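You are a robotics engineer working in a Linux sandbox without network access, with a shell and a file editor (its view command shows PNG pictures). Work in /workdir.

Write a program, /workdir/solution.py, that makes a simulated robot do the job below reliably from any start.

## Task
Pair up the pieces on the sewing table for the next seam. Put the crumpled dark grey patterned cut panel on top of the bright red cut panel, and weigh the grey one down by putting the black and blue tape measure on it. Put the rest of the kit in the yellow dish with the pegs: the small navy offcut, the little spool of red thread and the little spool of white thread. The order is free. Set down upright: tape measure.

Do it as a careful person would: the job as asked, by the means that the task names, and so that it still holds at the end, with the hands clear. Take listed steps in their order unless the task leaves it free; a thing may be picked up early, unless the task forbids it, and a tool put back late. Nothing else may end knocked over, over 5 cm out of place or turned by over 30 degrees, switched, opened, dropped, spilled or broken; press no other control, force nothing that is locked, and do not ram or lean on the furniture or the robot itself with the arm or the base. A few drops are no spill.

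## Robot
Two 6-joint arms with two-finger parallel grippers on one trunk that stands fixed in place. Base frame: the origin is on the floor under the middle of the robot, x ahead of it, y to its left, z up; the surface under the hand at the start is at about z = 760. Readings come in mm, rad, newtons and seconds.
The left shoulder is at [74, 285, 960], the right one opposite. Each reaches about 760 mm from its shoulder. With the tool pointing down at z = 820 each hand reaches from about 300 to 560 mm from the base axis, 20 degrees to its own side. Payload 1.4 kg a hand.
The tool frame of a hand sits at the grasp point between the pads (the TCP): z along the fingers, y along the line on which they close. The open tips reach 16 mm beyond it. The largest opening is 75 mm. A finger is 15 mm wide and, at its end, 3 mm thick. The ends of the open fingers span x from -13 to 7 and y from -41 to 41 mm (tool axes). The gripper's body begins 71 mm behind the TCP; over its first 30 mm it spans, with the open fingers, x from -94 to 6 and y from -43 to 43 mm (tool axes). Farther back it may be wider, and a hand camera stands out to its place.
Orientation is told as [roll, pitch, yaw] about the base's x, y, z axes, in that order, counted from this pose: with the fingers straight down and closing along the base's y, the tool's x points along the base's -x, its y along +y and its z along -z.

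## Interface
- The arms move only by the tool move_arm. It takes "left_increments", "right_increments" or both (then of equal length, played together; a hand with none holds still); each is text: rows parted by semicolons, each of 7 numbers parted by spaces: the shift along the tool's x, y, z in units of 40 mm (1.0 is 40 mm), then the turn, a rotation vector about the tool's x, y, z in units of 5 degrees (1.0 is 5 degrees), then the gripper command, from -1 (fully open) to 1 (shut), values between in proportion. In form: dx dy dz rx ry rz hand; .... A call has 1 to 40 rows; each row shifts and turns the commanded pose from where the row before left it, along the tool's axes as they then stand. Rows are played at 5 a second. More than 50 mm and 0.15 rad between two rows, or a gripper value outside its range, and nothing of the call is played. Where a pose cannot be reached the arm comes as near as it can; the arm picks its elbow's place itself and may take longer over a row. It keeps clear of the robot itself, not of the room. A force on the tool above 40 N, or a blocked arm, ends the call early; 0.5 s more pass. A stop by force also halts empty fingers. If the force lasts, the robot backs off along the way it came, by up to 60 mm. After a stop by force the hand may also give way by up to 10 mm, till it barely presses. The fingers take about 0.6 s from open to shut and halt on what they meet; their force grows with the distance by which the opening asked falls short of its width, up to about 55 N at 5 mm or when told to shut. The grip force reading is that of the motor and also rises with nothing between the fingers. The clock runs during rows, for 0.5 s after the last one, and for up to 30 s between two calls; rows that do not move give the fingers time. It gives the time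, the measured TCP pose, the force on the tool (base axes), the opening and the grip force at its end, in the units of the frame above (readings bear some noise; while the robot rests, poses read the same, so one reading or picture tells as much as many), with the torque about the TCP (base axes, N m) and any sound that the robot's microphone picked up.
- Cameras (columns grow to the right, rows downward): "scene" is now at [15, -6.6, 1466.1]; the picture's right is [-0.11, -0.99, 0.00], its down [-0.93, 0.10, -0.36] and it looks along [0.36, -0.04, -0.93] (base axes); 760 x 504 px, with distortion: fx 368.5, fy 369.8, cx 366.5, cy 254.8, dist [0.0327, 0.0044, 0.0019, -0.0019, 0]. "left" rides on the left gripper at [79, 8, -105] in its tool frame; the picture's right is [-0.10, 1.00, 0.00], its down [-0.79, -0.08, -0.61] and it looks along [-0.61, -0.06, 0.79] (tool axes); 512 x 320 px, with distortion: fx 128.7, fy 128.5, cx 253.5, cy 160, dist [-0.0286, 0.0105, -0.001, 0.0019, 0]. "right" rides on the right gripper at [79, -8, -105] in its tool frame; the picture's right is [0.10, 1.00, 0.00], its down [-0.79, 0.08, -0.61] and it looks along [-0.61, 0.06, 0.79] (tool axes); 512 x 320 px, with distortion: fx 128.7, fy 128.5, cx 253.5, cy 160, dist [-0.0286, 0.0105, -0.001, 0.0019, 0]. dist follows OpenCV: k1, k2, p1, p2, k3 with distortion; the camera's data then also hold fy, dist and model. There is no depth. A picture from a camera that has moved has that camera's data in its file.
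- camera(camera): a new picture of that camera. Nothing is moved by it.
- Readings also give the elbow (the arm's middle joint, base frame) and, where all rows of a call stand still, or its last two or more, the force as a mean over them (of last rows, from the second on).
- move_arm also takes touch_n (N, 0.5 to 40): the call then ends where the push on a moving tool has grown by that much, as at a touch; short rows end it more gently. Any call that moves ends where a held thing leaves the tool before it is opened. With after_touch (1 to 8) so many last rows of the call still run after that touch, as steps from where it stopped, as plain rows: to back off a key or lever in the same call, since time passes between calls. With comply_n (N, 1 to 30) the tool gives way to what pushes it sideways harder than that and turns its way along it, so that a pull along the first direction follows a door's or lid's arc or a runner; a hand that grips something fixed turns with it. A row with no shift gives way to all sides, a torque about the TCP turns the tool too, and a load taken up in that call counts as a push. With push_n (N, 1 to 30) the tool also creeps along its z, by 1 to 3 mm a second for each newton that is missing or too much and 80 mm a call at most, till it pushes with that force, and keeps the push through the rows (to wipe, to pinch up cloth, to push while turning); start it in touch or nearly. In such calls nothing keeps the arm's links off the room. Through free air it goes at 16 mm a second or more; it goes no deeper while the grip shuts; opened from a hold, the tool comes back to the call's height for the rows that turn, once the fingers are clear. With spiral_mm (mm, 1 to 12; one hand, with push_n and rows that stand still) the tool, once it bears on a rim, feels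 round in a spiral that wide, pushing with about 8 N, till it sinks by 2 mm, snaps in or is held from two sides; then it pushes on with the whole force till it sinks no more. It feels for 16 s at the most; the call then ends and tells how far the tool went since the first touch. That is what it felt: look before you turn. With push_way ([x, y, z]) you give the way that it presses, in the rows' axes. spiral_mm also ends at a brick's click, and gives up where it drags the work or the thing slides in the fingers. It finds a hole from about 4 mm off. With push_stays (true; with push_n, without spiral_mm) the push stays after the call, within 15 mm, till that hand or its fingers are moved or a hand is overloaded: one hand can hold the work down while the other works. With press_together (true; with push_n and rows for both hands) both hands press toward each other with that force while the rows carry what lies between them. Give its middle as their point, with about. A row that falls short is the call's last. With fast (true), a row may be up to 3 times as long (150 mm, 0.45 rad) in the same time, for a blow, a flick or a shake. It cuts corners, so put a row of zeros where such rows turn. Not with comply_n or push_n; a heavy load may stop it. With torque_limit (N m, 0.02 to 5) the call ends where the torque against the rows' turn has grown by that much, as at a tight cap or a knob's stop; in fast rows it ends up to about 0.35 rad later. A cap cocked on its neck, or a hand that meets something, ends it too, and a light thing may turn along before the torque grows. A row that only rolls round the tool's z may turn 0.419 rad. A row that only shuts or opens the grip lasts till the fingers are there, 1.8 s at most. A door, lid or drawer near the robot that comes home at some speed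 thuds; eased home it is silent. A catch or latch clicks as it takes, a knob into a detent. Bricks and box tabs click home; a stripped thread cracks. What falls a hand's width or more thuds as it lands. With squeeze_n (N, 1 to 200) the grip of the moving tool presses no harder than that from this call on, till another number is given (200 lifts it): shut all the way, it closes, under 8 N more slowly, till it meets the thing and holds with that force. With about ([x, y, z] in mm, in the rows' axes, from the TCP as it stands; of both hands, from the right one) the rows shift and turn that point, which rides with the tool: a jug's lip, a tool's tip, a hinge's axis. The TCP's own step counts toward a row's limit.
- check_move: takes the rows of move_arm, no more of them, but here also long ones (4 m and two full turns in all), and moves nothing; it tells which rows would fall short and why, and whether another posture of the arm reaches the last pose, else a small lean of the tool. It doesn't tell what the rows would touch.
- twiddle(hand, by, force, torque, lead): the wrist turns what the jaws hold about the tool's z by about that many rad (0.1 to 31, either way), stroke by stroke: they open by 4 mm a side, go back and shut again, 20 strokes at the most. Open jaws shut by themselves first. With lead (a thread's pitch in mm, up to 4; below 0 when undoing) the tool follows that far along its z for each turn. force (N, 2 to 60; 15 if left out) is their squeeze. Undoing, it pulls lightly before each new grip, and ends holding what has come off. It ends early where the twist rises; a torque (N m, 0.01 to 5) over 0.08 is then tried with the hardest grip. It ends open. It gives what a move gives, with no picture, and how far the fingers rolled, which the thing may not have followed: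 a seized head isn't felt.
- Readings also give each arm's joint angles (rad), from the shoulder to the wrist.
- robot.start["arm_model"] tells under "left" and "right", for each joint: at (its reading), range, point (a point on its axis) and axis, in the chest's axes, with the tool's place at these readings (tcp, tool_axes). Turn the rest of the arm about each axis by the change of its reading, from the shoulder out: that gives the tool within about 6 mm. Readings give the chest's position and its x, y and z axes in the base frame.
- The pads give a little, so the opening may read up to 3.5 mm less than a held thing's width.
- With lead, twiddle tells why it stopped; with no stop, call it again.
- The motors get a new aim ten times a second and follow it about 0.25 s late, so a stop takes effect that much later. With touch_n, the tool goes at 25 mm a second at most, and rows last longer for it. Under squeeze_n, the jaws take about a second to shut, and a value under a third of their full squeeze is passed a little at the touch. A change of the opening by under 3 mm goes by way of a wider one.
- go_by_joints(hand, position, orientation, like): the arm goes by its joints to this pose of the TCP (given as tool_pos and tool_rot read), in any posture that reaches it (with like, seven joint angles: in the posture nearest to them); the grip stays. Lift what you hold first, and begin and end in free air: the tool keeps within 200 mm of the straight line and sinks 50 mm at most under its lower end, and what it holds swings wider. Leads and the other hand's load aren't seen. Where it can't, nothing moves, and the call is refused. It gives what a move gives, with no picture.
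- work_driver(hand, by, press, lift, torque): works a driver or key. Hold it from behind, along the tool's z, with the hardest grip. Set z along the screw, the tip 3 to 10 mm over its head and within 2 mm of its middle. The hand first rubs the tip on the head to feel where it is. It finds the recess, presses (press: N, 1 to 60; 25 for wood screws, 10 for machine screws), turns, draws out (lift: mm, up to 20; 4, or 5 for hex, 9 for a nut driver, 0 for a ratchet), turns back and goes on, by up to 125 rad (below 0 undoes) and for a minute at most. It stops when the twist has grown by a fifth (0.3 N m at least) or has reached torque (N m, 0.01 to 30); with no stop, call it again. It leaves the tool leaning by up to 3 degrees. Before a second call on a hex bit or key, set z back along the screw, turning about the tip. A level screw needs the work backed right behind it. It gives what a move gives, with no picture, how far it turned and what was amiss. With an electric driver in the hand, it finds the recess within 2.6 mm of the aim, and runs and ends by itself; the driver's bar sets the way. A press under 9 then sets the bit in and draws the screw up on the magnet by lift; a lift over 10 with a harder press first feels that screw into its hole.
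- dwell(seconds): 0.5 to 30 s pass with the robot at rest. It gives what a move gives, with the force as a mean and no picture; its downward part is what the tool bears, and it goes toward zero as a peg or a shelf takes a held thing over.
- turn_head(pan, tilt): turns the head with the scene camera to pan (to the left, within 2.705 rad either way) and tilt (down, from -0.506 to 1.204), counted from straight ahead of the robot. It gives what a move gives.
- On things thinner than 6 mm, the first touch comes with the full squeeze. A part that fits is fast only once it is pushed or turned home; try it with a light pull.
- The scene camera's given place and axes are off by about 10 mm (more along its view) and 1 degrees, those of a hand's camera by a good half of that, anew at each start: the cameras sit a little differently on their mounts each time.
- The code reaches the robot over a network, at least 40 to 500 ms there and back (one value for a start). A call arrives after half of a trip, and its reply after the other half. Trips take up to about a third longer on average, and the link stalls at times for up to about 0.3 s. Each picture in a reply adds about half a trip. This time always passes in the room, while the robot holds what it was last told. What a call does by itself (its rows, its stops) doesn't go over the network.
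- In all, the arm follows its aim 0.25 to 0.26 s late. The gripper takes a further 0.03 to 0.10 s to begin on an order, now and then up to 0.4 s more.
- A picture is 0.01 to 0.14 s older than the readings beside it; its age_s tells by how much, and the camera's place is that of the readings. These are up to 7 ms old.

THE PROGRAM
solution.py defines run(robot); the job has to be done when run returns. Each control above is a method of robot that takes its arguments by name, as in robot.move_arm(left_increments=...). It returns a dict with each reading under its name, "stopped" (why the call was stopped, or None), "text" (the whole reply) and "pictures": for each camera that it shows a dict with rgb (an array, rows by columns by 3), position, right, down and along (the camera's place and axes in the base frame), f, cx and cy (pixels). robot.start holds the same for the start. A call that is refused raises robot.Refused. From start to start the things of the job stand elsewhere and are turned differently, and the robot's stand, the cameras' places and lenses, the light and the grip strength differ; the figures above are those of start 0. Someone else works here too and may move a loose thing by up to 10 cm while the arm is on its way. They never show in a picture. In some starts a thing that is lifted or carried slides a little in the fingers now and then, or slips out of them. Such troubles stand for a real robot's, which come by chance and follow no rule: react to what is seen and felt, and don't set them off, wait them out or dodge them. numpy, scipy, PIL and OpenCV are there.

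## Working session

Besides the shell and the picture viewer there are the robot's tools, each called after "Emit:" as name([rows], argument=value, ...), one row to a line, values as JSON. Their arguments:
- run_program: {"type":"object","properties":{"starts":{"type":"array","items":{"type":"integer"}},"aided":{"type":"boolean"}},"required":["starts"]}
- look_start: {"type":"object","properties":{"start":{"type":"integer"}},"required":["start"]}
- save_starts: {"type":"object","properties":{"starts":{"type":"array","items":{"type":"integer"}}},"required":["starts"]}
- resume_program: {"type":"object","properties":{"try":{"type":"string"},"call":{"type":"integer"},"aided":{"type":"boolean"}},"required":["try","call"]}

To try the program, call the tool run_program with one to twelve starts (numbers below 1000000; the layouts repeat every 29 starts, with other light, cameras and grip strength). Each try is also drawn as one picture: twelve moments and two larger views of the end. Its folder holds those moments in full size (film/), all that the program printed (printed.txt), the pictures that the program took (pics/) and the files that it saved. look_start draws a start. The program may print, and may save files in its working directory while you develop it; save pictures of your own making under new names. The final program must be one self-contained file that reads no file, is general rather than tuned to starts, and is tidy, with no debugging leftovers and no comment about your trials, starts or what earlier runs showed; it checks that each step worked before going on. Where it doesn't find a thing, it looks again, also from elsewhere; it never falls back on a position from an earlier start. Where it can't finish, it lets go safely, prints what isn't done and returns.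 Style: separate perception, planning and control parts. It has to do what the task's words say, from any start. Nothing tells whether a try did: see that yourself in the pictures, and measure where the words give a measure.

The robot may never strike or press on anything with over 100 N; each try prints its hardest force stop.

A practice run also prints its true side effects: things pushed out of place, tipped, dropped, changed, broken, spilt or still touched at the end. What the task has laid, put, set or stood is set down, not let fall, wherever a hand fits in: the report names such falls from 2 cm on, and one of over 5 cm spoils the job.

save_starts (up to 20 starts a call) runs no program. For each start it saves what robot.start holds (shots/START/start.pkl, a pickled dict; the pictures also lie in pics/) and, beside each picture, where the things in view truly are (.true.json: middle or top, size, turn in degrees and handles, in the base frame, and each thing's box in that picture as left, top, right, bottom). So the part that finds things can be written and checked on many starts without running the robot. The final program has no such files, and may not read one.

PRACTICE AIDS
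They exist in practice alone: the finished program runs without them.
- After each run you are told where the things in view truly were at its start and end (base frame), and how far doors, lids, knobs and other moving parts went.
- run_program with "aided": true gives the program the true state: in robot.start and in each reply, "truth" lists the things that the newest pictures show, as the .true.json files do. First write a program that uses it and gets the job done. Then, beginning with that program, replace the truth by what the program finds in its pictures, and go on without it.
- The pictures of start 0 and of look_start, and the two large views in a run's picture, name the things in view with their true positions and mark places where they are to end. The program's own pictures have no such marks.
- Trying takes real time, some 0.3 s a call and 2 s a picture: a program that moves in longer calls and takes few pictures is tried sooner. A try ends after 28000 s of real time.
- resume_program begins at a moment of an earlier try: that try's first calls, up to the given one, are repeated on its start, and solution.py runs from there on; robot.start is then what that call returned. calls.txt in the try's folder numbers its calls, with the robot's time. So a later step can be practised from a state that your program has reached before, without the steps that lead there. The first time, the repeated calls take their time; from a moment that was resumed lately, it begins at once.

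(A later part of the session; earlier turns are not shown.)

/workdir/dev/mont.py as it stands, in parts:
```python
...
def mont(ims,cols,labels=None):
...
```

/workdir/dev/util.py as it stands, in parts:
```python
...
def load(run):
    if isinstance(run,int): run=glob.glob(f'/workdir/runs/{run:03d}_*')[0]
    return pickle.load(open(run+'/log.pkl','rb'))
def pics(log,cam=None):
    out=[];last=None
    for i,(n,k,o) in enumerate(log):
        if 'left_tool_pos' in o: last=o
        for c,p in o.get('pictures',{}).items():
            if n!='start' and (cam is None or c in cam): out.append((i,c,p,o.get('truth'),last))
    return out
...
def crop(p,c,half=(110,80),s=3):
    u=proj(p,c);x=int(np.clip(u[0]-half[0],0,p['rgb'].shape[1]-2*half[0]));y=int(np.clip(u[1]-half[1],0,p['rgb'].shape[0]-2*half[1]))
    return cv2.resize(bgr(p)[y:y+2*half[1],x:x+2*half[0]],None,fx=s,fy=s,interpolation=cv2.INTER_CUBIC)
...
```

Emit:
run_program(starts=[10,22,25,5,9,13], aided=true)

```text
start 10: the program ran to its end; ended at 246 s after 134 calls; force stops 0; side effects: none; picture: runs/011_start10/film.png
truly, at the start (base frame, mm): grey cut panel middle [682.0, 181.0, 769.0], its own corners [[605.0, 232.0, 760.0], [600.0, 130.0, 760.0], [753.0, 134.0, 760.0], [765.0, 215.0, 761.0]], 59% lying open; red cut panel middle [432.0, 80.0, 770.0], its own corners [[347.0, 133.0, 760.0], [363.0, -43.0, 760.0], [523.0, 29.0, 761.0], [516.0, 162.0, 760.0]], 55% lying open; tape measure middle [501.0, -161.0, 793.0], turned -15.0 degrees; navy offcut middle [390.0, -143.0, 762.0], its own corners [[352.0, -114.0, 760.0], [358.0, -173.0, 762.0], [427.0, -173.0, 760.0], [421.0, -115.0, 767.0]], 100% lying open; peg dish middle [435.0, -263.0, 772.0], turned -90.0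 degrees; thread spool middle [595.0, -155.0, 781.0], turned -116.0 degrees; thread spool middle [589.0, -464.0, 781.0], turned 124.0 degrees; clothes peg middle [409.0, -263.0, 769.0], turned -90.0 degrees; clothes peg middle [435.0, -263.0, 769.0], turned -90.0 degrees; clothes peg middle [461.0, -263.0, 769.0], turned -90.0 degrees; phone middle [705.0, -224.0, 818.0], turned 90.0 degrees; left needle tension knob middle [708.0, -403.0, 1031.0], turned to 90.0 degrees (shut 0.0, open 180.0); middle needle tension knob middle [708.0, -425.0, 979.0], turned to 90.0 degrees (shut 0.0, open 180.0); folded steel cover middle [693.0, -328.0, 764.0], turned -90.0 degrees; right needle tension knob middle [714.0, -445.0, 936.0], turned to 90.0 degrees (shut 0.0, open 180.0); looper cover door middle [726.0, -346.0, 812.0], turned to -0.0 degrees (shut 0.0, open 80.0)
truly, at the end (base frame, mm): grey cut panel middle [430.0, 76.0, 774.0], its own corners [[356.0, 118.0, 772.0], [380.0, 32.0, 785.0], [477.0, 16.0, 768.0], [510.0, 98.0, 779.0]], 45% lying open; red cut panel middle [425.0, 81.0, 766.0], its own corners [[344.0, 133.0, 761.0], [385.0, -58.0, 761.0], [526.0, 44.0, 760.0], [514.0, 161.0, 760.0]], 58% lying open; tape measure middle [459.0, 78.0, 797.0], turned 43.0 degrees; navy offcut middle [434.0, -244.0, 774.0], its own corners [[397.0, -215.0, 769.0], [402.0, -274.0, 775.0], [470.0, -274.0, 777.0], [466.0, -215.0, 772.0]], 100% lying open; peg dish middle [435.0, -263.0, 772.0], turned -90.0 degrees; thread spool middle [418.0, -281.0, 796.0], turned -139.0 degrees; thread spool middle [447.0, -245.0, 796.0], turned 177.0 degrees; motor switch middle [305.0, -682.0, 670.0], turned to -0.0 degrees (shut 0.0, open 44.0); lamp switch middle [305.0, -738.0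, 680.0], turned to 44.0 degrees (shut 0.0, open 44.0); clothes peg middle [409.0, -263.0, 769.0], turned -90.0 degrees; clothes peg middle [436.0, -263.0, 769.0], turned -90.0 degrees
truly, parts that move: left needle tension knob turns from 0 (shut) to 180 (open) degrees: 90 at the start, 90 to 90 on the way, 90 at the end; middle needle tension knob turns from 0 (shut) to 180 (open) degrees: 90 at the start, 90 to 90 on the way, 90 at the end; right needle tension knob turns from 0 (shut) to 180 (open) degrees: 90 at the start, 90 to 90 on the way, 90 at the end; looper cover door turns from 0 (shut) to 80 (open) degrees: -0 at the start, -0 to -0 on the way, -0 at the end; motor switch turns from 0 (shut) to 44 (open) degrees: -0 at the start, -0 to -0 on the way, -0 at the end; lamp switch turns from 0 (shut) to 44 (open) degrees: 44 at the start, 44 to 44 on the way, 44 at the end; needle bar slides from 0 (shut) to 18 (open) mm: 0 at the start, 0 to 0 on the way, 0 at the end; presser foot slides from 0 (shut) to 8 (open) mm: -0 at the start, -0 to -0 on the way, -0 at the end
Looking again: the right arm has no safe way to move the red spool
real 912

start 22: the program ran to its end; ended at 271 s after 129 calls; force stops 0; side effects: none; picture: runs/011_start22/film.png
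truly, at the start (base frame, mm): grey cut panel middle [582.0, 181.0, 769.0], its own corners [[505.0, 232.0, 760.0], [500.0, 130.0, 760.0], [653.0, 134.0, 760.0], [665.0, 215.0, 761.0]], 59% lying open; red cut panel middle [332.0, 80.0, 770.0], its own corners [[247.0, 133.0, 760.0], [263.0, -43.0, 760.0], [423.0, 29.0, 761.0], [416.0, 162.0, 760.0]], 55% lying open; tape measure middle [498.0, -148.0, 793.0], turned 131.0 degrees; navy offcut middle [290.0, -143.0, 762.0], its own corners [[252.0, -114.0, 760.0], [258.0, -173.0, 762.0], [327.0, -173.0, 760.0], [321.0, -115.0, 767.0]], 100% lying open; peg dish middle [297.0, -280.0, 772.0], turned -90.0 degrees; thread spool middle [496.0, -296.0, 781.0], turned 126.0 degrees; thread spool middle [423.0, -289.0, 781.0], turned -69.0 degrees; clothes peg middle [323.0, -280.0, 769.0], turned -90.0 degrees; clothes peg middle [297.0, -280.0, 769.0], turned -90.0 degrees; clothes peg middle [271.0, -280.0, 769.0], turned -90.0 degrees; left needle tension knob middle [608.0, -403.0, 1031.0], turned to 90.0 degrees (shut 0.0, open 180.0); phone middle [605.0, -224.0, 818.0], turned 90.0 degrees; right needle tension knob middle [614.0, -445.0, 936.0], turned to 90.0 degrees (shut 0.0, open 180.0); folded steel cover middle [593.0, -328.0, 764.0], turned -90.0 degrees; looper cover door middle [626.0, -346.0, 812.0], turned to -0.0 degrees (shut 0.0, open 80.0); spreader tension knob middle [613.0, -458.0, 889.0], turned to 90.0 degrees (shut 0.0, open 180.0)
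truly, at the end (base frame, mm): grey cut panel middle [340.0, 99.0, 771.0], its own corners [[287.0, 159.0, 775.0], [285.0, 95.0, 768.0], [385.0, 47.0, 775.0], [426.0, 104.0, 766.0]], 38% lying open; red cut panel middle [331.0, 80.0, 767.0], its own corners [[247.0, 135.0, 760.0], [264.0, -51.0, 760.0], [425.0, 22.0, 760.0], [418.0, 160.0, 760.0]], 60% lying open; tape measure middle [368.0, 104.0, 796.0], turned 137.0 degrees; navy offcut middle [301.0, -281.0, 775.0], its own corners [[258.0, -261.0, 776.0], [276.0, -317.0, 776.0], [343.0, -301.0, 773.0], [326.0, -245.0, 775.0]], 100% lying open; peg dish middle [297.0, -280.0, 772.0], turned -90.0 degrees; thread spool middle [286.0, -253.0, 796.0], turned -167.0 degrees; thread spool middle [312.0, -303.0, 796.0], turned -86.0 degrees; motor switch middle [205.0, -682.0, 670.0], turned to -0.0 degrees (shut 0.0, open 44.0); clothes peg middle [272.0, -280.0, 769.0], turned -91.0 degrees; clothes peg middle [297.0, -280.0, 769.0], turned -90.0 degrees; clothes peg middle [323.0, -280.0, 769.0], turned -90.0 degrees
truly, parts that move: left needle tension knob turns from 0 (shut) to 180 (open) degrees: 90 at the start, 90 to 90 on the way, 90 at the end; right needle tension knob turns from 0 (shut) to 180 (open) degrees: 90 at the start, 90 to 90 on the way, 90 at the end; looper cover door turns from 0 (shut) to 80 (open) degrees: -0 at the start, -0 to -0 on the way, -0 at the end; spreader tension knob turns from 0 (shut) to 180 (open) degrees: 90 at the start, 90 to 90 on the way, 90 at the end; motor switch turns from 0 (shut) to 44 (open) degrees: -0 at the start, -0 to -0 on the way, -0 at the end; lamp switch turns from 0 (shut) to 44 (open) degrees: 44 at the start, 44 to 44 on the way, 44 at the end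; needle bar slides from 0 (shut) to 18 (open) mm: 0 at the start, 0 to 0 on the way, 0 at the end; presser foot slides from 0 (shut) to 8 (open) mm: -0 at the start, -0 to -0 on the way, -0 at the end
real 959

start 25: the program ran to its end; ended at 308 s after 129 calls; force stops 0; side effects: none; picture: runs/011_start25/film.png
truly, at the start (base frame, mm): grey cut panel middle [582.0, 281.0, 769.0], its own corners [[505.0, 332.0, 760.0], [500.0, 230.0, 760.0], [653.0, 234.0, 760.0], [665.0, 315.0, 761.0]], 59% lying open; red cut panel middle [332.0, 180.0, 770.0], its own corners [[247.0, 233.0, 760.0], [263.0, 57.0, 760.0], [423.0, 129.0, 761.0], [416.0, 262.0, 760.0]], 55% lying open; tape measure middle [359.0, -126.0, 793.0], turned 64.0 degrees; navy offcut middle [290.0, -43.0, 762.0], its own corners [[252.0, -14.0, 760.0], [258.0, -73.0, 762.0], [327.0, -73.0, 760.0], [321.0, -15.0, 767.0]], 100% lying open; peg dish middle [335.0, -260.0, 772.0], turned -90.0 degrees; thread spool middle [434.0, -238.0, 781.0], turned -17.0 degrees; thread spool middle [407.0, -420.0, 781.0], turned -139.0 degrees; clothes peg middle [309.0, -260.0, 769.0], turned -90.0 degrees; clothes peg middle [335.0, -260.0, 769.0], turned -90.0 degrees; clothes peg middle [361.0, -260.0, 769.0], turned -90.0 degrees; left needle tension knob middle [608.0, -303.0, 1031.0], turned to 90.0 degrees (shut 0.0, open 180.0); middle needle tension knob middle [608.0, -325.0, 979.0], turned to 90.0 degrees (shut 0.0, open 180.0); right needle tension knob middle [614.0, -345.0, 936.0], turned to 90.0 degrees (shut 0.0, open 180.0); spreader tension knob middle [613.0, -358.0, 889.0], turned to 90.0 degrees (shut 0.0, open 180.0); looper tension knob middle [604.0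, -365.0, 851.0], turned to 90.0 degrees (shut 0.0, open 180.0); phone middle [605.0, -124.0, 818.0], turned 90.0 degrees
truly, at the end (base frame, mm): grey cut panel middle [327.0, 185.0, 787.0], its own corners [[291.0, 262.0, 774.0], [246.0, 191.0, 769.0], [315.0, 136.0, 781.0], [383.0, 158.0, 762.0]], 45% lying open; red cut panel middle [331.0, 185.0, 769.0], its own corners [[247.0, 233.0, 760.0], [270.0, 59.0, 760.0], [426.0, 143.0, 760.0], [416.0, 262.0, 760.0]], 54% lying open; tape measure middle [359.0, -126.0, 793.0], turned 64.0 degrees; navy offcut middle [335.0, -276.0, 774.0], its own corners [[369.0, -242.0, 774.0], [310.0, -240.0, 774.0], [302.0, -308.0, 771.0], [361.0, -311.0, 773.0]], 100% lying open; peg dish middle [335.0, -260.0, 772.0], turned -90.0 degrees; thread spool middle [322.0, -235.0, 796.0], turned -18.0 degrees; thread spool middle [351.0, -288.0, 796.0], turned -153.0 degrees; motor switch middle [205.0, -582.0, 670.0], turned to -0.0 degrees (shut 0.0, open 44.0); lamp switch middle [205.0, -638.0, 680.0], turned to 44.0 degrees (shut 0.0, open 44.0); clothes peg middle [309.0, -260.0, 769.0], turned -90.0 degrees; clothes peg middle [361.0, -260.0, 769.0], turned -90.0 degrees
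truly, parts that move: left needle tension knob turns from 0 (shut) to 180 (open) degrees: 90 at the start, 90 to 90 on the way, 90 at the end; middle needle tension knob turns from 0 (shut) to 180 (open) degrees: 90 at the start, 90 to 90 on the way, 90 at the end; right needle tension knob turns from 0 (shut) to 180 (open) degrees: 90 at the start, 90 to 90 on the way, 90 at the end; spreader tension knob turns from 0 (shut) to 180 (open) degrees: 90 at the start, 90 to 90 on the way, 90 at the end; looper tension knob turns from 0 (shut) to 180 (open) degrees: 90 at the start, 90 to 90 on the way, 90 at the end; motor switch turns from 0 (shut) to 44 (open) degrees: -0 at the start, -0 to -0 on the way, -0 at the end; lamp switch turns from 0 (shut) to 44 (open) degrees: 44 at the start, 44 to 44 on the way, 44 at the end; needle bar slides from 0 (shut) to 18 (open) mm: 0 at the start, 0 to 0 on the way, 0 at the end
Looking again: the tape measure does not show from the right hand
Looking again: the tape measure does not show from the right hand
Looking again: the tape measure does not show from the right hand
Looking again: the tape measure does not show from the right hand
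Looking again: the tape measure does not show from the right hand
Looking again: the tape measure does not show from the right hand
Not done: the tape measure is not on the grey panel.
real 942

start 5: the program ran to its end; ended at 228 s after 110 calls; force stops 0; side effects: none; picture: runs/011_start5/film.png
truly, at the start (base frame, mm): grey cut panel middle [632.0, 231.0, 769.0], its own corners [[555.0, 282.0, 760.0], [550.0, 180.0, 760.0], [703.0, 184.0, 760.0], [715.0, 265.0, 761.0]], 59% lying open; red cut panel middle [382.0, 130.0, 770.0], its own corners [[297.0, 183.0, 760.0], [313.0, 7.0, 760.0], [473.0, 79.0, 761.0], [466.0, 212.0, 760.0]], 55% lying open; tape measure middle [508.0, -85.0, 793.0], turned -173.0 degrees; navy offcut middle [340.0, -93.0, 762.0], its own corners [[302.0, -64.0, 760.0], [308.0, -123.0, 762.0], [377.0, -123.0, 760.0], [371.0, -65.0, 767.0]], 100% lying open; peg dish middle [385.0, -273.0, 772.0], turned -90.0 degrees; thread spool middle [515.0, -273.0, 781.0], turned 158.0 degrees; thread spool middle [490.0, -459.0, 781.0], turned -134.0 degrees; clothes peg middle [359.0, -273.0, 769.0], turned -90.0 degrees; clothes peg middle [385.0, -273.0, 769.0], turned -90.0 degrees; clothes peg middle [411.0, -273.0, 769.0], turned -90.0 degrees; left needle tension knob middle [658.0, -353.0, 1031.0], turned to 90.0 degrees (shut 0.0, open 180.0); middle needle tension knob middle [658.0, -375.0, 979.0], turned to 90.0 degrees (shut 0.0, open 180.0); phone middle [655.0, -174.0, 818.0], turned 90.0 degrees; right needle tension knob middle [664.0, -395.0, 936.0], turned to 90.0 degrees (shut 0.0, open 180.0); spreader tension knob middle [663.0, -408.0, 889.0], turned to 90.0 degrees (shut 0.0, open 180.0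); folded steel cover middle [643.0, -278.0, 764.0], turned -90.0 degrees
truly, at the end (base frame, mm): grey cut panel middle [372.0, 124.0, 776.0], its own corners [[329.0, 199.0, 785.0], [303.0, 145.0, 807.0], [410.0, 66.0, 770.0], [448.0, 110.0, 793.0]], 44% lying open; red cut panel middle [377.0, 134.0, 768.0], its own corners [[294.0, 181.0, 760.0], [311.0, 8.0, 766.0], [480.0, 66.0, 767.0], [463.0, 210.0, 760.0]], 56% lying open; tape measure middle [376.0, 123.0, 796.0], turned -121.0 degrees; navy offcut middle [385.0, -283.0, 776.0], its own corners [[347.0, -255.0, 774.0], [353.0, -312.0, 776.0], [422.0, -312.0, 774.0], [415.0, -253.0, 779.0]], 100% lying open; peg dish middle [385.0, -273.0, 772.0], turned -90.0 degrees; thread spool middle [371.0, -245.0, 796.0], turned 174.0 degrees; thread spool middle [401.0, -300.0, 796.0], turned -149.0 degrees; motor switch middle [255.0, -632.0, 670.0], turned to -0.0 degrees (shut 0.0, open 44.0); lamp switch middle [255.0, -688.0, 680.0], turned to 44.0 degrees (shut 0.0, open 44.0); clothes peg middle [359.0, -273.0, 769.0], turned -90.0 degrees; clothes peg middle [385.0, -273.0, 769.0], turned -90.0 degrees
truly, parts that move: left needle tension knob turns from 0 (shut) to 180 (open) degrees: 90 at the start, 90 to 90 on the way, 90 at the end; middle needle tension knob turns from 0 (shut) to 180 (open) degrees: 90 at the start, 90 to 90 on the way, 90 at the end; right needle tension knob turns from 0 (shut) to 180 (open) degrees: 90 at the start, 90 to 90 on the way, 90 at the end; spreader tension knob turns from 0 (shut) to 180 (open) degrees: 90 at the start, 90 to 90 on the way, 90 at the end; motor switch turns from 0 (shut) to 44 (open) degrees: -0 at the start, -0 to -0 on the way, -0 at the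 end; lamp switch turns from 0 (shut) to 44 (open) degrees: 44 at the start, 44 to 44 on the way, 44 at the end; needle bar slides from 0 (shut) to 18 (open) mm: 0 at the start, 0 to 0 on the way, 0 at the end; presser foot slides from 0 (shut) to 8 (open) mm: -0 at the start, -0 to -0 on the way, -0 at the end
real 845

start 9: the program ran to its end; ended at 197 s after 110 calls; force stops 0; side effects: none; picture: runs/011_start9/film.png
truly, at the start (base frame, mm): grey cut panel middle [682.0, 81.0, 769.0], its own corners [[605.0, 132.0, 760.0], [600.0, 30.0, 760.0], [753.0, 34.0, 760.0], [765.0, 115.0, 761.0]], 59% lying open; red cut panel middle [432.0, -20.0, 770.0], its own corners [[347.0, 33.0, 760.0], [363.0, -143.0, 760.0], [523.0, -71.0, 761.0], [516.0, 62.0, 760.0]], 55% lying open; tape measure middle [545.0, -281.0, 793.0], turned -127.0 degrees; navy offcut middle [390.0, -243.0, 762.0], its own corners [[352.0, -214.0, 760.0], [358.0, -273.0, 762.0], [427.0, -273.0, 760.0], [421.0, -215.0, 767.0]], 100% lying open; peg dish middle [394.0, -380.0, 772.0], turned -90.0 degrees; thread spool middle [536.0, -374.0, 781.0], turned 45.0 degrees; thread spool middle [588.0, -361.0, 781.0], turned -68.0 degrees; clothes peg middle [368.0, -380.0, 769.0], turned -90.0 degrees; clothes peg middle [394.0, -380.0, 769.0], turned -90.0 degrees; clothes peg middle [420.0, -380.0, 769.0], turned -90.0 degrees
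truly, at the end (base frame, mm): grey cut panel middle [416.0, 15.0, 780.0], its own corners [[398.0, 87.0, 764.0], [345.0, 3.0, 773.0], [417.0, -58.0, 763.0], [496.0, 24.0, 767.0]], 49% lying open; red cut panel middle [419.0, 11.0, 766.0], its own corners [[340.0, 35.0, 760.0], [348.0, -104.0, 761.0], [515.0, -37.0, 760.0], [514.0, 63.0, 760.0]], 51% lying open; tape measure middle [455.0, -26.0, 795.0], turned -149.0 degrees; navy offcut middle [390.0, -355.0, 773.0], its own corners [[347.0, -338.0, 767.0], [368.0, -393.0, 774.0], [435.0, -372.0, 774.0], [412.0, -319.0, 765.0]], 100% lying open; peg dish middle [394.0, -380.0, 772.0], turned -90.0 degrees; thread spool middle [381.0, -398.0, 796.0], turned 29.0 degrees; thread spool middle [405.0, -357.0, 796.0], turned -17.0 degrees; clothes peg middle [368.0, -380.0, 769.0], turned -90.0 degrees; clothes peg middle [394.0, -380.0, 769.0], turned -90.0 degrees; clothes peg middle [420.0, -380.0, 769.0], turned -90.0 degrees; motor switch middle [305.0, -782.0, 670.0], turned to -0.0 degrees (shut 0.0, open 44.0)
truly, parts that move: motor switch turns from 0 (shut) to 44 (open) degrees: -0 at the start, -0 to -0 on the way, -0 at the end; needle bar slides from 0 (shut) to 18 (open) mm: 0 at the start, 0 to 0 on the way, 0 at the end; presser foot slides from 0 (shut) to 8 (open) mm: -0 at the start, -0 to -0 on the way, -0 at the end; looper cover door turns from 0 (shut) to 80 (open) degrees: -0 at the start, -0 to -0 on the way, -0 at the end; middle needle tension knob turns from 0 (shut) to 180 (open) degrees: 90 at the start, 90 to 90 on the way, 90 at the end; looper tension knob turns from 0 (shut) to 180 (open) degrees: 90 at the start, 90 to 90 on the way, 90 at the end; spreader tension knob turns from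 0 (shut) to 180 (open) degrees: 90 at the start, 90 to 90 on the way, 90 at the end; right needle tension knob turns from 0 (shut) to 180 (open) degrees: 90 at the start, 90 to 90 on the way, 90 at the end
real 792

start 13: the program ran to its end; ended at 269 s after 135 calls; force stops 0; side effects: none; picture: runs/011_start13/film.png
truly, at the start (base frame, mm): grey cut panel middle [582.0, 181.0, 769.0], its own corners [[505.0, 232.0, 760.0], [500.0, 130.0, 760.0], [653.0, 134.0, 760.0], [665.0, 215.0, 761.0]], 59% lying open; red cut panel middle [332.0, 80.0, 770.0], its own corners [[247.0, 133.0, 760.0], [263.0, -43.0, 760.0], [423.0, 29.0, 761.0], [416.0, 162.0, 760.0]], 55% lying open; tape measure middle [498.0, -187.0, 793.0], turned 97.0 degrees; navy offcut middle [290.0, -143.0, 762.0], its own corners [[252.0, -114.0, 760.0], [258.0, -173.0, 762.0], [327.0, -173.0, 760.0], [321.0, -115.0, 767.0]], 100% lying open; peg dish middle [335.0, -412.0, 772.0], turned -90.0 degrees; thread spool middle [345.0, -318.0, 781.0], turned 103.0 degrees; thread spool middle [443.0, -453.0, 781.0], turned 138.0 degrees; clothes peg middle [309.0, -412.0, 769.0], turned -90.0 degrees; clothes peg middle [335.0, -412.0, 769.0], turned -90.0 degrees; clothes peg middle [361.0, -412.0, 769.0], turned -90.0 degrees; left needle tension knob middle [608.0, -403.0, 1031.0], turned to 90.0 degrees (shut 0.0, open 180.0); middle needle tension knob middle [608.0, -425.0, 979.0], turned to 90.0 degrees (shut 0.0, open 180.0); phone middle [605.0, -224.0, 818.0], turned 90.0 degrees; right needle tension knob middle [614.0, -445.0, 936.0], turned to 90.0 degrees (shut 0.0, open 180.0); spreader tension knob middle [613.0, -458.0, 889.0], turned to 90.0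 degrees (shut 0.0, open 180.0); looper cover door middle [626.0, -346.0, 812.0], turned to -0.0 degrees (shut 0.0, open 80.0)
truly, at the end (base frame, mm): grey cut panel middle [320.0, 82.0, 775.0], its own corners [[288.0, 155.0, 779.0], [279.0, 100.0, 762.0], [334.0, 0.0, 766.0], [397.0, 83.0, 787.0]], 49% lying open; red cut panel middle [328.0, 89.0, 767.0], its own corners [[246.0, 131.0, 760.0], [263.0, -34.0, 763.0], [426.0, 42.0, 760.0], [415.0, 162.0, 760.0]], 53% lying open; tape measure middle [329.0, 55.0, 796.0], turned 64.0 degrees; navy offcut middle [337.0, -396.0, 775.0], its own corners [[301.0, -387.0, 775.0], [301.0, -415.0, 776.0], [370.0, -426.0, 775.0], [359.0, -378.0, 772.0]], 81% lying open; peg dish middle [335.0, -412.0, 772.0], turned -90.0 degrees; thread spool middle [321.0, -431.0, 795.0], turned -21.0 degrees; thread spool middle [343.0, -379.0, 797.0], turned -161.0 degrees; clothes peg middle [309.0, -412.0, 769.0], turned -90.0 degrees; clothes peg middle [362.0, -413.0, 769.0], turned -91.0 degrees; motor switch middle [205.0, -682.0, 670.0], turned to -0.0 degrees (shut 0.0, open 44.0); lamp switch middle [205.0, -738.0, 680.0], turned to 44.0 degrees (shut 0.0, open 44.0)
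truly, parts that move: left needle tension knob turns from 0 (shut) to 180 (open) degrees: 90 at the start, 90 to 90 on the way, 90 at the end; middle needle tension knob turns from 0 (shut) to 180 (open) degrees: 90 at the start, 90 to 90 on the way, 90 at the end; right needle tension knob turns from 0 (shut) to 180 (open) degrees: 90 at the start, 90 to 90 on the way, 90 at the end; spreader tension knob turns from 0 (shut) to 180 (open) degrees: 90 at the start, 90 to 90 on the way, 90 at the end; looper cover door turns from 0 (shut) to 80 (open) degrees: -0 at the start, -0 to -0 on the way, -0 at the end; motor switch turns from 0 (shut) to 44 (open) degrees: -0 at the start, -0 to -0 on the way, -0 at the end; lamp switch turns from 0 (shut) to 44 (open) degrees: 44 at the start, 44 to 44 on the way, 44 at the end; needle bar slides from 0 (shut) to 18 (open) mm: 0 at the start, 0 to 0 on the way, 0 at the end
real 931
```

```bash
cd /workdir && ls runs/011_start9 runs/011_start9/film && python -m dev.rep '011_start[19]*' 'STEP|SIGHT|TEXT'
```

```text
runs/011_start9:
calls.txt
film
film.png
log.pkl
pics
printed.txt
solution.py
trace.txt

runs/011_start9/film:
00_0s.png
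01_22s.png
02_38s.png
03_55s.png
04_72s.png
05_86s.png
06_102s.png
07_115s.png
08_137s.png
09_161s.png
10_180s.png
11_197s.png
== runs/011_start10
6 STEP grey panel Plan(hand='left', grasp=([629, 224, 776, -0, 40, 0 ]), release=([390, 129, 795, -30, 15, 0 ]), cost=(4.68))
8 SIGHT red panel [441 56 777 ] y17 q1.00 217x183
10 SIGHT grey panel [708 164 773 ] y173 q1.00 189x100
12 SIGHT grey panel [700 166 773 ] y168 q1.00 187x95
14 SIGHT grey panel [715 148 773 ] y1 q1.00 196x64
16 SIGHT grey panel [708 174 773 ] y180 q1.00 196x90
18 SIGHT grey panel [704 167 773 ] y173 q1.00 195x97
33 TRUE grey c [427, 75, 783] tilt 0 yaw None; red cu [426, 80, 768] tilt 0 yaw None
37 STEP tape measure Plan(hand='right', grasp=([ 481, -127, 792, -18, 25, -20 ]), release=([432, 109, 800, 45, 25, 0 ]), cost=(11.41))
39 SIGHT tape measure [ 492 -144 792] y-22 q0.35
41 SIGHT tape measure [ 494 -147 792] y337 q0.35
59 TRUE grey c [430, 76, 774] tilt 0 yaw None; tape m [459, 78, 797] tilt 2 yaw 43.0
59 STEP navy offcut Plan(hand='right', grasp=([ 399, -122, 776, 0, 0, 0 ]), release=([ 440, -251, 799, 0, 0, 0 ]), cost=(2.18))
61 SIGHT navy offcut [ 388 -123 763 ] y180 q1.00 66x56
63 SIGHT navy offcut [ 386 -123 763 ] y178 q1.00 69x55
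74 SIGHT dish [ 432 -258 772] y88 q0.74
82 TRUE navy o [432, -249, 775] tilt 0 yaw None
82 STEP red spool Plan(hand='right', grasp=([498, 44, 780, -77, 0, 12 ]), release=([ 421, -273, 794, 91, 0, 0 ]), cost=(15.79))
84 SIGHT red spool [505 67 774 ] y40 q0.75 LYING
88 STEP red spool Plan(hand='right', grasp=([ 591, -143, 786, 15, 30, 0 ]), release=([ 421, -273, 801, 1, 30, 0 ]), cost=(3.08))
90 SIGHT red spool [ 606 -137 781] y0 q0.89
92 SIGHT red spool [ 602 -139 781] y0 q0.96
100 SIGHT dish [ 435 -258 772] y86 q0.54
110 TRUE navy o [431, -244, 774] tilt 0 yaw None; redS [418, -281, 796] tilt 6 yaw -138.0
110 STEP white spool Plan(hand='right', grasp=([ 585, -442, 786, -15, 25, 0 ]), release=([ 450, -230, 801, 46, 25, 0 ]), cost=(4.94))
112 SIGHT white spool [ 600 -472 781] y0 q0.76
114 SIGHT white spool [ 604 -475 781] y0 q0.79
116 SIGHT white spool [ 599 -474 781] y0 q0.95
123 SIGHT dish [ 437 -258 772] y90 q0.78
134 TRUE whiteS [447, -245, 796] tilt 0 yaw 177.0
== runs/011_start13
4 STEP grey panel Plan(hand='left', grasp=([540, 193, 776, -0, 40, 0 ]), release=([307, 109, 795, -45, 15, 0 ]), cost=(5.62))
6 SIGHT red panel [334 61 777 ] y14 q1.00 209x182
8 SIGHT grey panel [592 170 773 ] y172 q1.00 178x87
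10 SIGHT grey panel [588 160 773 ] y166 q1.00 194x87
26 TRUE grey c [318, 77, 786] tilt 0 yaw None; red cu [327, 88, 769] tilt 0 yaw None
26 STEP tape measure Plan(hand='right', grasp=([ 502, -192, 792, 99, 10, -20 ]), release=([330, 61, 800, 60, 10, 0 ]), cost=(7.01))
28 SIGHT tape measure [ 493 -183 792] y95 q0.37
30 SIGHT tape measure [ 491 -184 792] y93 q0.34
52 TRUE grey c [320, 82, 775] tilt 0 yaw None; tape m [329, 55, 796] tilt 1 yaw 64.0
52 STEP navy offcut Plan(hand='right', grasp=([ 294, -145, 776, -0, 0, 0 ]), release=([ 337, -399, 799, -0, 0, 0 ]), cost=(2.48))
54 SIGHT navy offcut [ 290 -131 763 ] y180 q1.00 66x58
56 SIGHT navy offcut [ 288 -132 763 ] y0 q1.00 68x58
67 SIGHT dish [ 334 -410 772] y86 q0.82
74 TRUE navy o [335, -401, 782] tilt 0 yaw None
81 STEP red spool Plan(hand='right', grasp=([ 347, -317, 788, 90, 10, 0 ]), release=([ 322, -429, 801, -28, 10, 0 ]), cost=(2.15))
83 SIGHT red spool [ 338 -319 781] y0 q0.49
85 SIGHT red spool [ 338 -318 781] y0 q0.64
92 SIGHT dish [ 338 -413 772] y85 q0.73
104 TRUE redS [320, -431, 795] tilt 0 yaw -21.0
108 STEP white spool Plan(hand='right', grasp=([ 440, -448, 787, -15, 15, 0 ]), release=([ 345, -387, 801, 31, 15, 0 ]), cost=(3.50))
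110 SIGHT white spool [ 447 -448 781] y0 q1.11
112 SIGHT white spool [ 447 -448 781] y0 q1.12
119 SIGHT dish [ 330 -407 772] y88 q0.79
131 TRUE navy o [337, -396, 775] tilt 0 yaw None; whiteS [343, -379, 797] tilt 8 yaw -161.0
== runs/011_start9
4 STEP grey panel Plan(hand='left', grasp=([616, 94, 776, 0, 40, 0 ]), release=([384, 9, 795, -45, 25, 0 ]), cost=(6.21))
6 SIGHT red panel [424 -25 777 ] y19 q1.00 211x183
8 SIGHT grey panel [665 83 773 ] y180 q1.00 152x78
10 SIGHT grey panel [664 74 773 ] y171 q1.00 156x67
24 TRUE grey c [427, -18, 782] tilt 0 yaw None; red cu [426, -10, 767] tilt 0 yaw None
24 STEP tape measure Plan(hand='right', grasp=([ 538, -278, 792, 46, 15, 0 ]), release=([424, -23, 800, 30, 15, 0 ]), cost=(1.31))
26 SIGHT tape measure [ 549 -276 792] y228 q0.54
28 SIGHT tape measure [ 547 -277 792] y229 q0.58
44 TRUE grey c [416, 15, 780] tilt 0 yaw None; red cu [419, 11, 766] tilt 0 yaw None; tape m [455, -26, 795] tilt 1 yaw -149.0
44 STEP navy offcut Plan(hand='right', grasp=([ 391, -239, 776, -0, 0, 0 ]), release=([ 393, -366, 799, 0, 0, 0 ]), cost=(1.96))
46 SIGHT navy offcut [ 395 -234 763 ] y0 q1.00 68x52
48 SIGHT navy offcut [ 394 -233 763 ] y180 q1.00 68x52
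59 SIGHT dish [ 397 -379 772] y90 q0.75
66 TRUE navy o [391, -358, 774] tilt 0 yaw None
66 STEP red spool Plan(hand='right', grasp=([ 539, -369, 787, 0, 15, 0 ]), release=([ 384, -398, 801, -13, 15, 0 ]), cost=(0.98))
68 SIGHT red spool [ 547 -372 781] y0 q1.02
70 SIGHT red spool [ 546 -374 781] y0 q1.09
77 SIGHT dish [ 400 -384 772] y88 q0.75
88 TRUE redS [381, -398, 796] tilt 2 yaw 29.0
88 STEP white spool Plan(hand='right', grasp=([ 588, -359, 786, -0, 25, 0 ]), release=([ 412, -358, 801, 46, 25, 0 ]), cost=(5.35))
90 SIGHT white spool [ 600 -359 781] y0 q0.82
92 SIGHT white spool [ 599 -359 781] y0 q0.84
99 SIGHT dish [ 400 -377 772] y92 q0.79
110 TRUE whiteS [405, -357, 796] tilt 0 yaw -17.0
```

View /workdir/runs/011_start9/film.png

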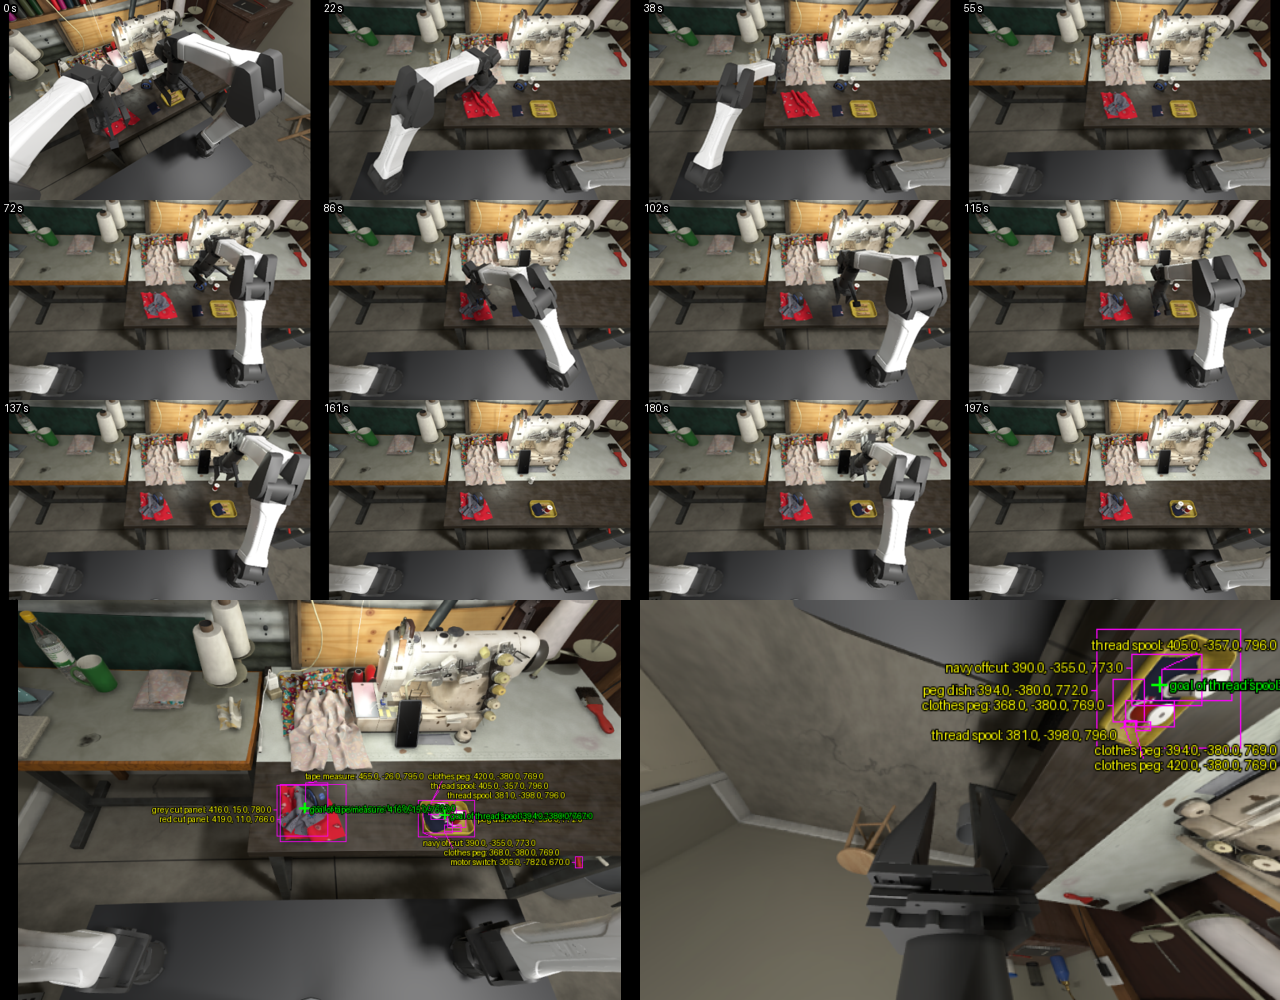

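```bash
cd /workdir
rm -f view/a.png; python - <<'E'
from dev.util import *
ims=[];lab=[]
for r in sorted(glob.glob('runs/011_*')):
    L=load(r);P=pics(L,['scene'])
    red=[x for x in P[0][3] if x['name']=='red cut panel'][0]['centre']
    st=[int(l.split()[0]) for l in open(r+'/trace.txt') if 'STEP tape' in l][0]
    a=[p for p in P if p[0]<=st][-1]
    for p in (a,P[-1]):
        ims.append(crop(p[2],red,(65,60),3));lab.append(r[9:]+' %d'%p[0])
cv2.imwrite('view/a.png',mont(ims,4,lab))
E
python -m dev.rep '011_start9' . 24 44
```

```text
== runs/011_start9
24 TRUE grey c [427, -18, 782] tilt 0 yaw None; red cu [426, -10, 767] tilt 0 yaw None
24 SURVEY [ 8 -4 0 ] dish [ 388 -377 772] y92 q0.81; navy offcut [ 385 -240 763 ] y180 q1.00 66x52; tape measure [ 538 -278 792] y227 q0.59; red spool [ 532 -370 781] y0 q0.92; white spool [ 580 -355 781] y0 q0.62; red panel [424 -25 777 ] y19 q1.00 211x183; grey panel [424 -23 773 ] y135 q1.00 129x110
24 STEP tape measure Plan(hand='right', grasp=([ 538, -278, 792, 46, 15, 0 ]), release=([424, -23, 800, 30, 15, 0 ]), cost=(1.31))
25 r [ 531 -286 872 46 15 0 ] [ 0 -2 4 ] [-5 0 -1] 74.9
26 SIGHT tape measure [ 549 -276 792] y228 q0.54
27 r [ 545 -281 842 47 15 0 ] [-2 -3 1] [-9 0 -0] 74.9
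28 SIGHT tape measure [ 547 -277 792] y229 q0.58
29 r [ 543 -281 832 49 15 0 ] [ 3 -2 6] [5 0 1] 74.9
30 r [ 547 -277 792 49 15 0 ] [ 3 -3 7] [ 0 -1 2] 74.9
31 r [ 543 -274 785 49 15 0 ] [ 3 -2 5] [ 3 -0 1] 74.9
32 r [ 543 -274 785 49 15 0 ] [ 3 -2 4] [-0 -0 0] 31.6
33 r [ 542 -282 842 49 15 0 ] [-4 1 -9] [ 4 0 -2] 31.2
34 r [425 -24 840 30 15 0 ] [-1 -1 -0] [-0 -0 0 ] 31.6
35 r [426 -24 832 30 15 0 ] [-0 -1 1 ] [1 1 1] 31.6
36 r [429 -22 822 30 15 0 ] [-1 -3 10] [-8 -6 3] 31.6
37 r [431 -19 813 30 15 0 ] [ 0 -2 19] [-3 -3 7] 31.6
38 r [429 -19 803 30 15 0 ] [ 7 -0 29] [-0 -0 12] 31.6
39 r [429 -19 799 30 15 0 ] [12 2 34] [ 1 -0 13] 31.6
40 r [429 -19 793 30 15 0 ] [15 4 39] [ 2 -1 13] 31.6
41 r [429 -19 793 30 15 0 ] [ 3 -3 3] [0 0 2] 59.7
42 r [420 -24 873 30 15 0 ] [ 0 -4 -9] [ 1 -0 -2] 59.7
43 r [ 101 -536 975 -80 0 0 ] [ 1 2 -0] [-0 3 -2] 59.7
44 TRUE grey c [416, 15, 780] tilt 0 yaw None; red cu [419, 11, 766] tilt 0 yaw None; tape m [455, -26, 795] tilt 1 yaw -149.0
44 SURVEY [14 -3 0 ] dish [ 393 -376 772] y90 q0.81; navy offcut [ 391 -239 763 ] y180 q1.00 68x52; red spool [ 538 -369 781] y0 q0.93; white spool [ 586 -354 781] y0 q0.61; red panel [424 -25 777 ] y19 q1.00 211x183; grey panel [422 10 773 ] y151 q1.00 152x108; tape measure [454 -26 792] y209 q0.46
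44 STEP navy offcut Plan(hand='right', grasp=([ 391, -239, 776, -0, 0, 0 ]), release=([ 393, -366, 799, 0, 0, 0 ]), cost=(1.96))
```

View /workdir/view/a.png

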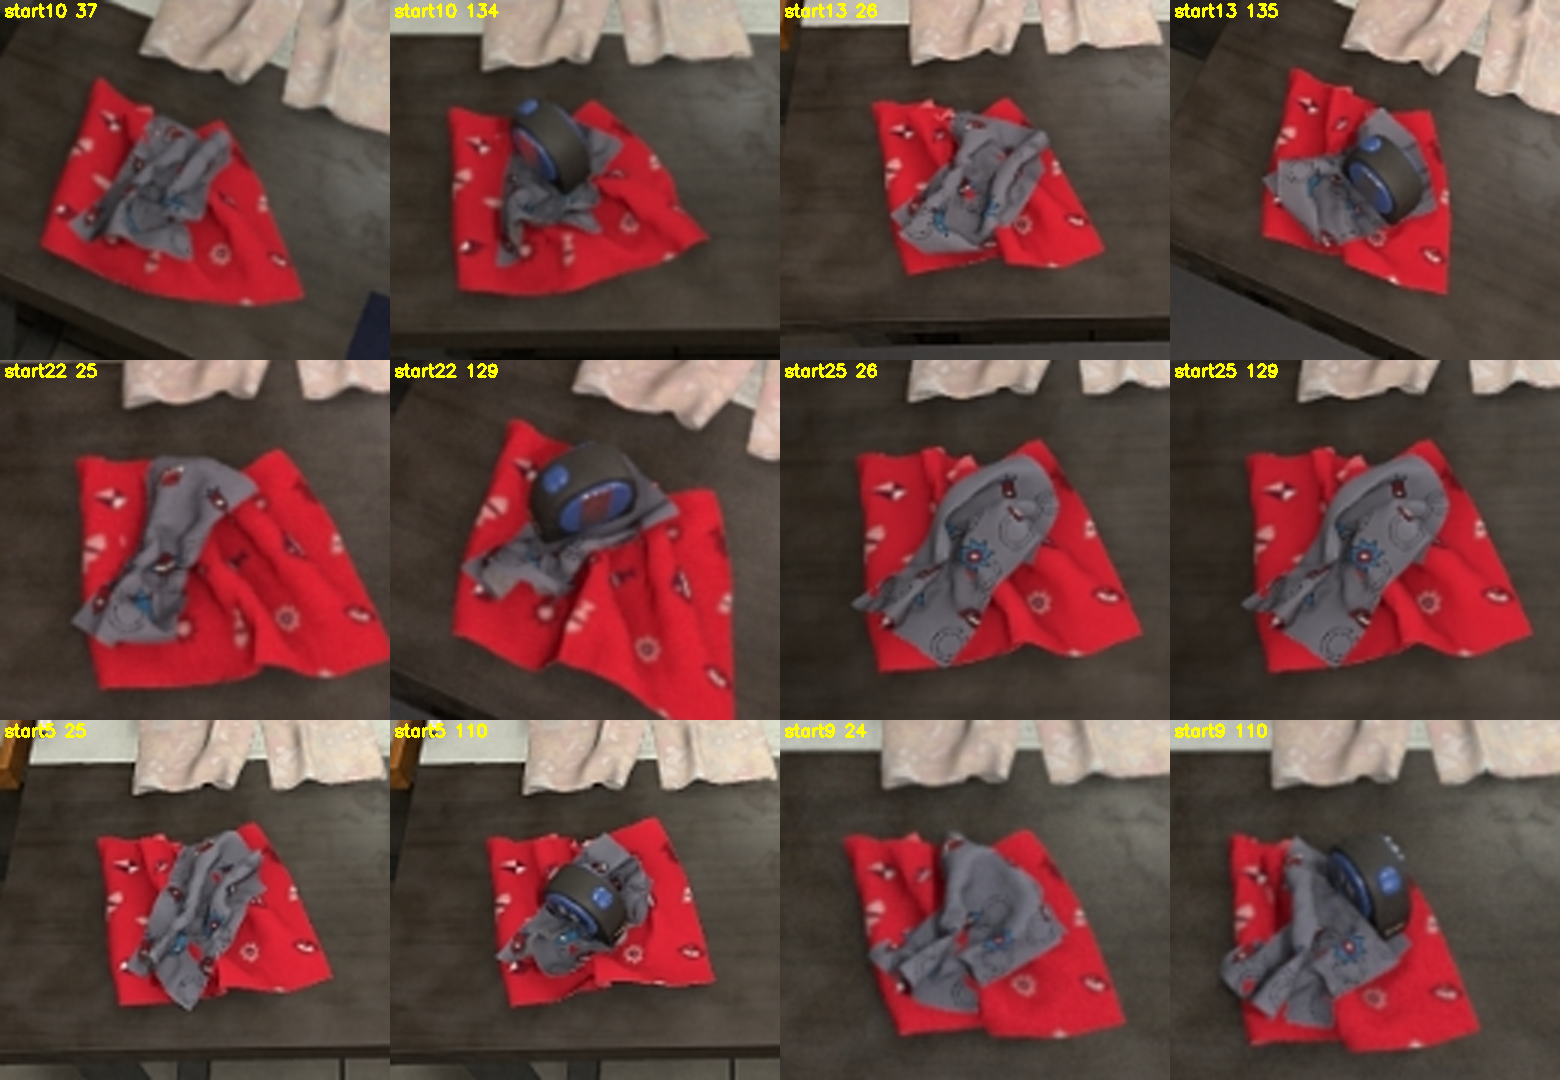

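```bash
cd /workdir && python - <<'E'
from dev.util import *
L=load('runs/011_start9')
for i in range(28,45):
    n,k,o=L[i]
    t=[x for x in o.get('truth',[]) or [] if x['name']=='tape measure']
    print(i,n,list(o.get('pictures',{})),o.get('clock'),np.array(o.get('right_tool_pos',0)),t and (t[0]['centre'],t[0].get('tilt'),t[0].get('yaw')))
print(L[33][2]['text'])
print(L[33][2].keys())
E
ls runs/011_start9/pics | head -50; sed -n 28,45p runs/011_start9/calls.txt | cut -c1-150
```

```text
28 camera ['right'] None 0 ([545.0, -281.0, 793.0], 1, -127.0)
29 move_arm [] 71.9 [ 546.8 -283.5  838.6] ([545.0, -281.0, 793.0], 1, -127.0)
30 move_arm [] 73.1 [ 550.9 -280.6  799.9] ([545.0, -281.0, 793.0], 1, -127.0)
31 move_arm [] 73.9 [ 547.1 -276.9  791.1] ([545.0, -281.0, 793.0], 1, -127.0)
32 move_arm [] 75.1 [ 547.  -277.   790.1] ([544.0, -280.0, 794.0], 0, -131.0)
33 move_arm [] 76.5 [ 538.5 -280.8  833.4] ([534.0, -280.0, 795.0], 2, -130.0)
34 move_arm [] 80.1 [424.  -25.9 839.9] ([425.0, -36.0, 802.0], 3, -149.0)
35 move_arm [] 80.9 [425.3 -25.9 833.5] ([426.0, -35.0, 796.0], 3, -149.0)
36 move_arm [] 81.7 [428.3 -25.3 833. ] ([429.0, -34.0, 796.0], 3, -150.0)
37 move_arm [] 82.5 [431.5 -21.9 832.9] ([434.0, -33.0, 796.0], 4, -150.0)
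38 move_arm [] 83.3 [437.  -19.5 832.8] ([440.0, -30.0, 797.0], 5, -150.0)
39 move_arm [] 84.1 [441.8 -16.7 833.9] ([446.0, -27.0, 797.0], 6, -150.0)
40 move_arm [] 84.9 [444.8 -14.8 833.4] ([450.0, -25.0, 797.0], 7, -150.0)
41 move_arm [] 85.9 [433.4 -23.  797. ] ([455.0, -26.0, 795.0], 1, -149.0)
42 move_arm [] 87.7 [421.3 -28.9 864. ] ([455.0, -26.0, 795.0], 1, -149.0)
43 move_arm [] 92.5 [ 103.  -534.4  974.2] ([455.0, -26.0, 795.0], 1, -149.0)
44 camera ['scene'] None 0 ([455.0, -26.0, 795.0], 1, -149.0)
clock: 76.5
left_tool_pos: [101.3, 534.2, 972.9]
left_tool_rot: [0.003, 0.004, 1.396]
left_wrist_force: [0.4, -1.9, 0.3]
left_wrist_torque: [0.01, 0.03, -0.02]
left_gripper_width: 42.1
left_gripper_force: 0.0
left_joint angles: [-1.395, 0.04, 0.0, 1.813, 1.292, 1.574, 0.002]
left_elbow: [65.0, 330.1, 1223.9]
right_tool_pos: [538.5, -280.8, 833.4]
right_tool_rot: [0.021, -0.243, 0.857]
right_wrist_force: [4.1, 0.4, -2.3]
right_wrist_torque: [-0.02, 0.0, -0.04]
right_gripper_width: 31.2
right_gripper_force: 51.9
right_joint angles: [0.04, 0.885, 0.0, 1.121, 0.983, 1.381, -0.805]
right_elbow: [284.2, -291.0, 1126.9]
right joints allow a turn about the tool's z of: [2.967, -1.222]
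chest position: [0.2, -0.1, 960.1]
chest axes: [[1.0, 0.0, -0.0001], [0.0, 1.0, 0.0], [0.0001, 0.0, 1.0]]
head pan, tilt: [0.002, 1.051]
dict_keys(['stopped', 'text', 'clock', 'left_tool_pos', 'left_tool_rot', 'left_wrist_force', 'left_wrist_torque', 'left_gripper_width', 'left_gripper_force', 'left_joint angles', 'left_elbow', 'right_tool_pos', 'right_tool_rot', 'right_wrist_force', 'right_wrist_torque', 'right_gripper_width', 'right_gripper_force', 'right_joint angles', 'right_elbow', "right joints allow a turn about the tool's z of", 'chest position', 'chest axes', 'head pan, tilt', 'truth', 'pictures'])
000_left.json
000_left.png
000_right.json
000_right.png
000_scene.json
000_scene.png
005_scene.json
005_scene.png
008_left.json
008_left.png
010_left.json
010_left.png
012_left.json
012_left.png
031_scene.json
031_scene.png
034_right.json
034_right.png
036_right.json
036_right.png
056_scene.json
056_scene.png
059_right.json
059_right.png
061_right.json
061_right.png
074_right.json
074_right.png
082_scene.json
082_scene.png
085_right.json
085_right.png
087_right.json
087_right.png
095_right.json
095_right.png
107_scene.json
107_scene.png
110_right.json
110_right.png
112_right.json
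112_right.png
120_right.json
120_right.png
132_scene.json
132_scene.png
28 69.4 s camera
29 71.9 s move_arm
30 73.1 s move_arm
31 73.9 s move_arm
32 75.1 s move_arm
33 76.5 s move_arm
34 80.1 s move_arm
35 80.9 s move_arm
36 81.7 s move_arm
37 82.5 s move_arm
38 83.3 s move_arm
39 84.1 s move_arm
40 84.9 s move_arm
41 85.9 s move_arm
42 87.7 s move_arm
43 92.5 s move_arm
44 92.5 s camera
45 102.3 s move_arm
```

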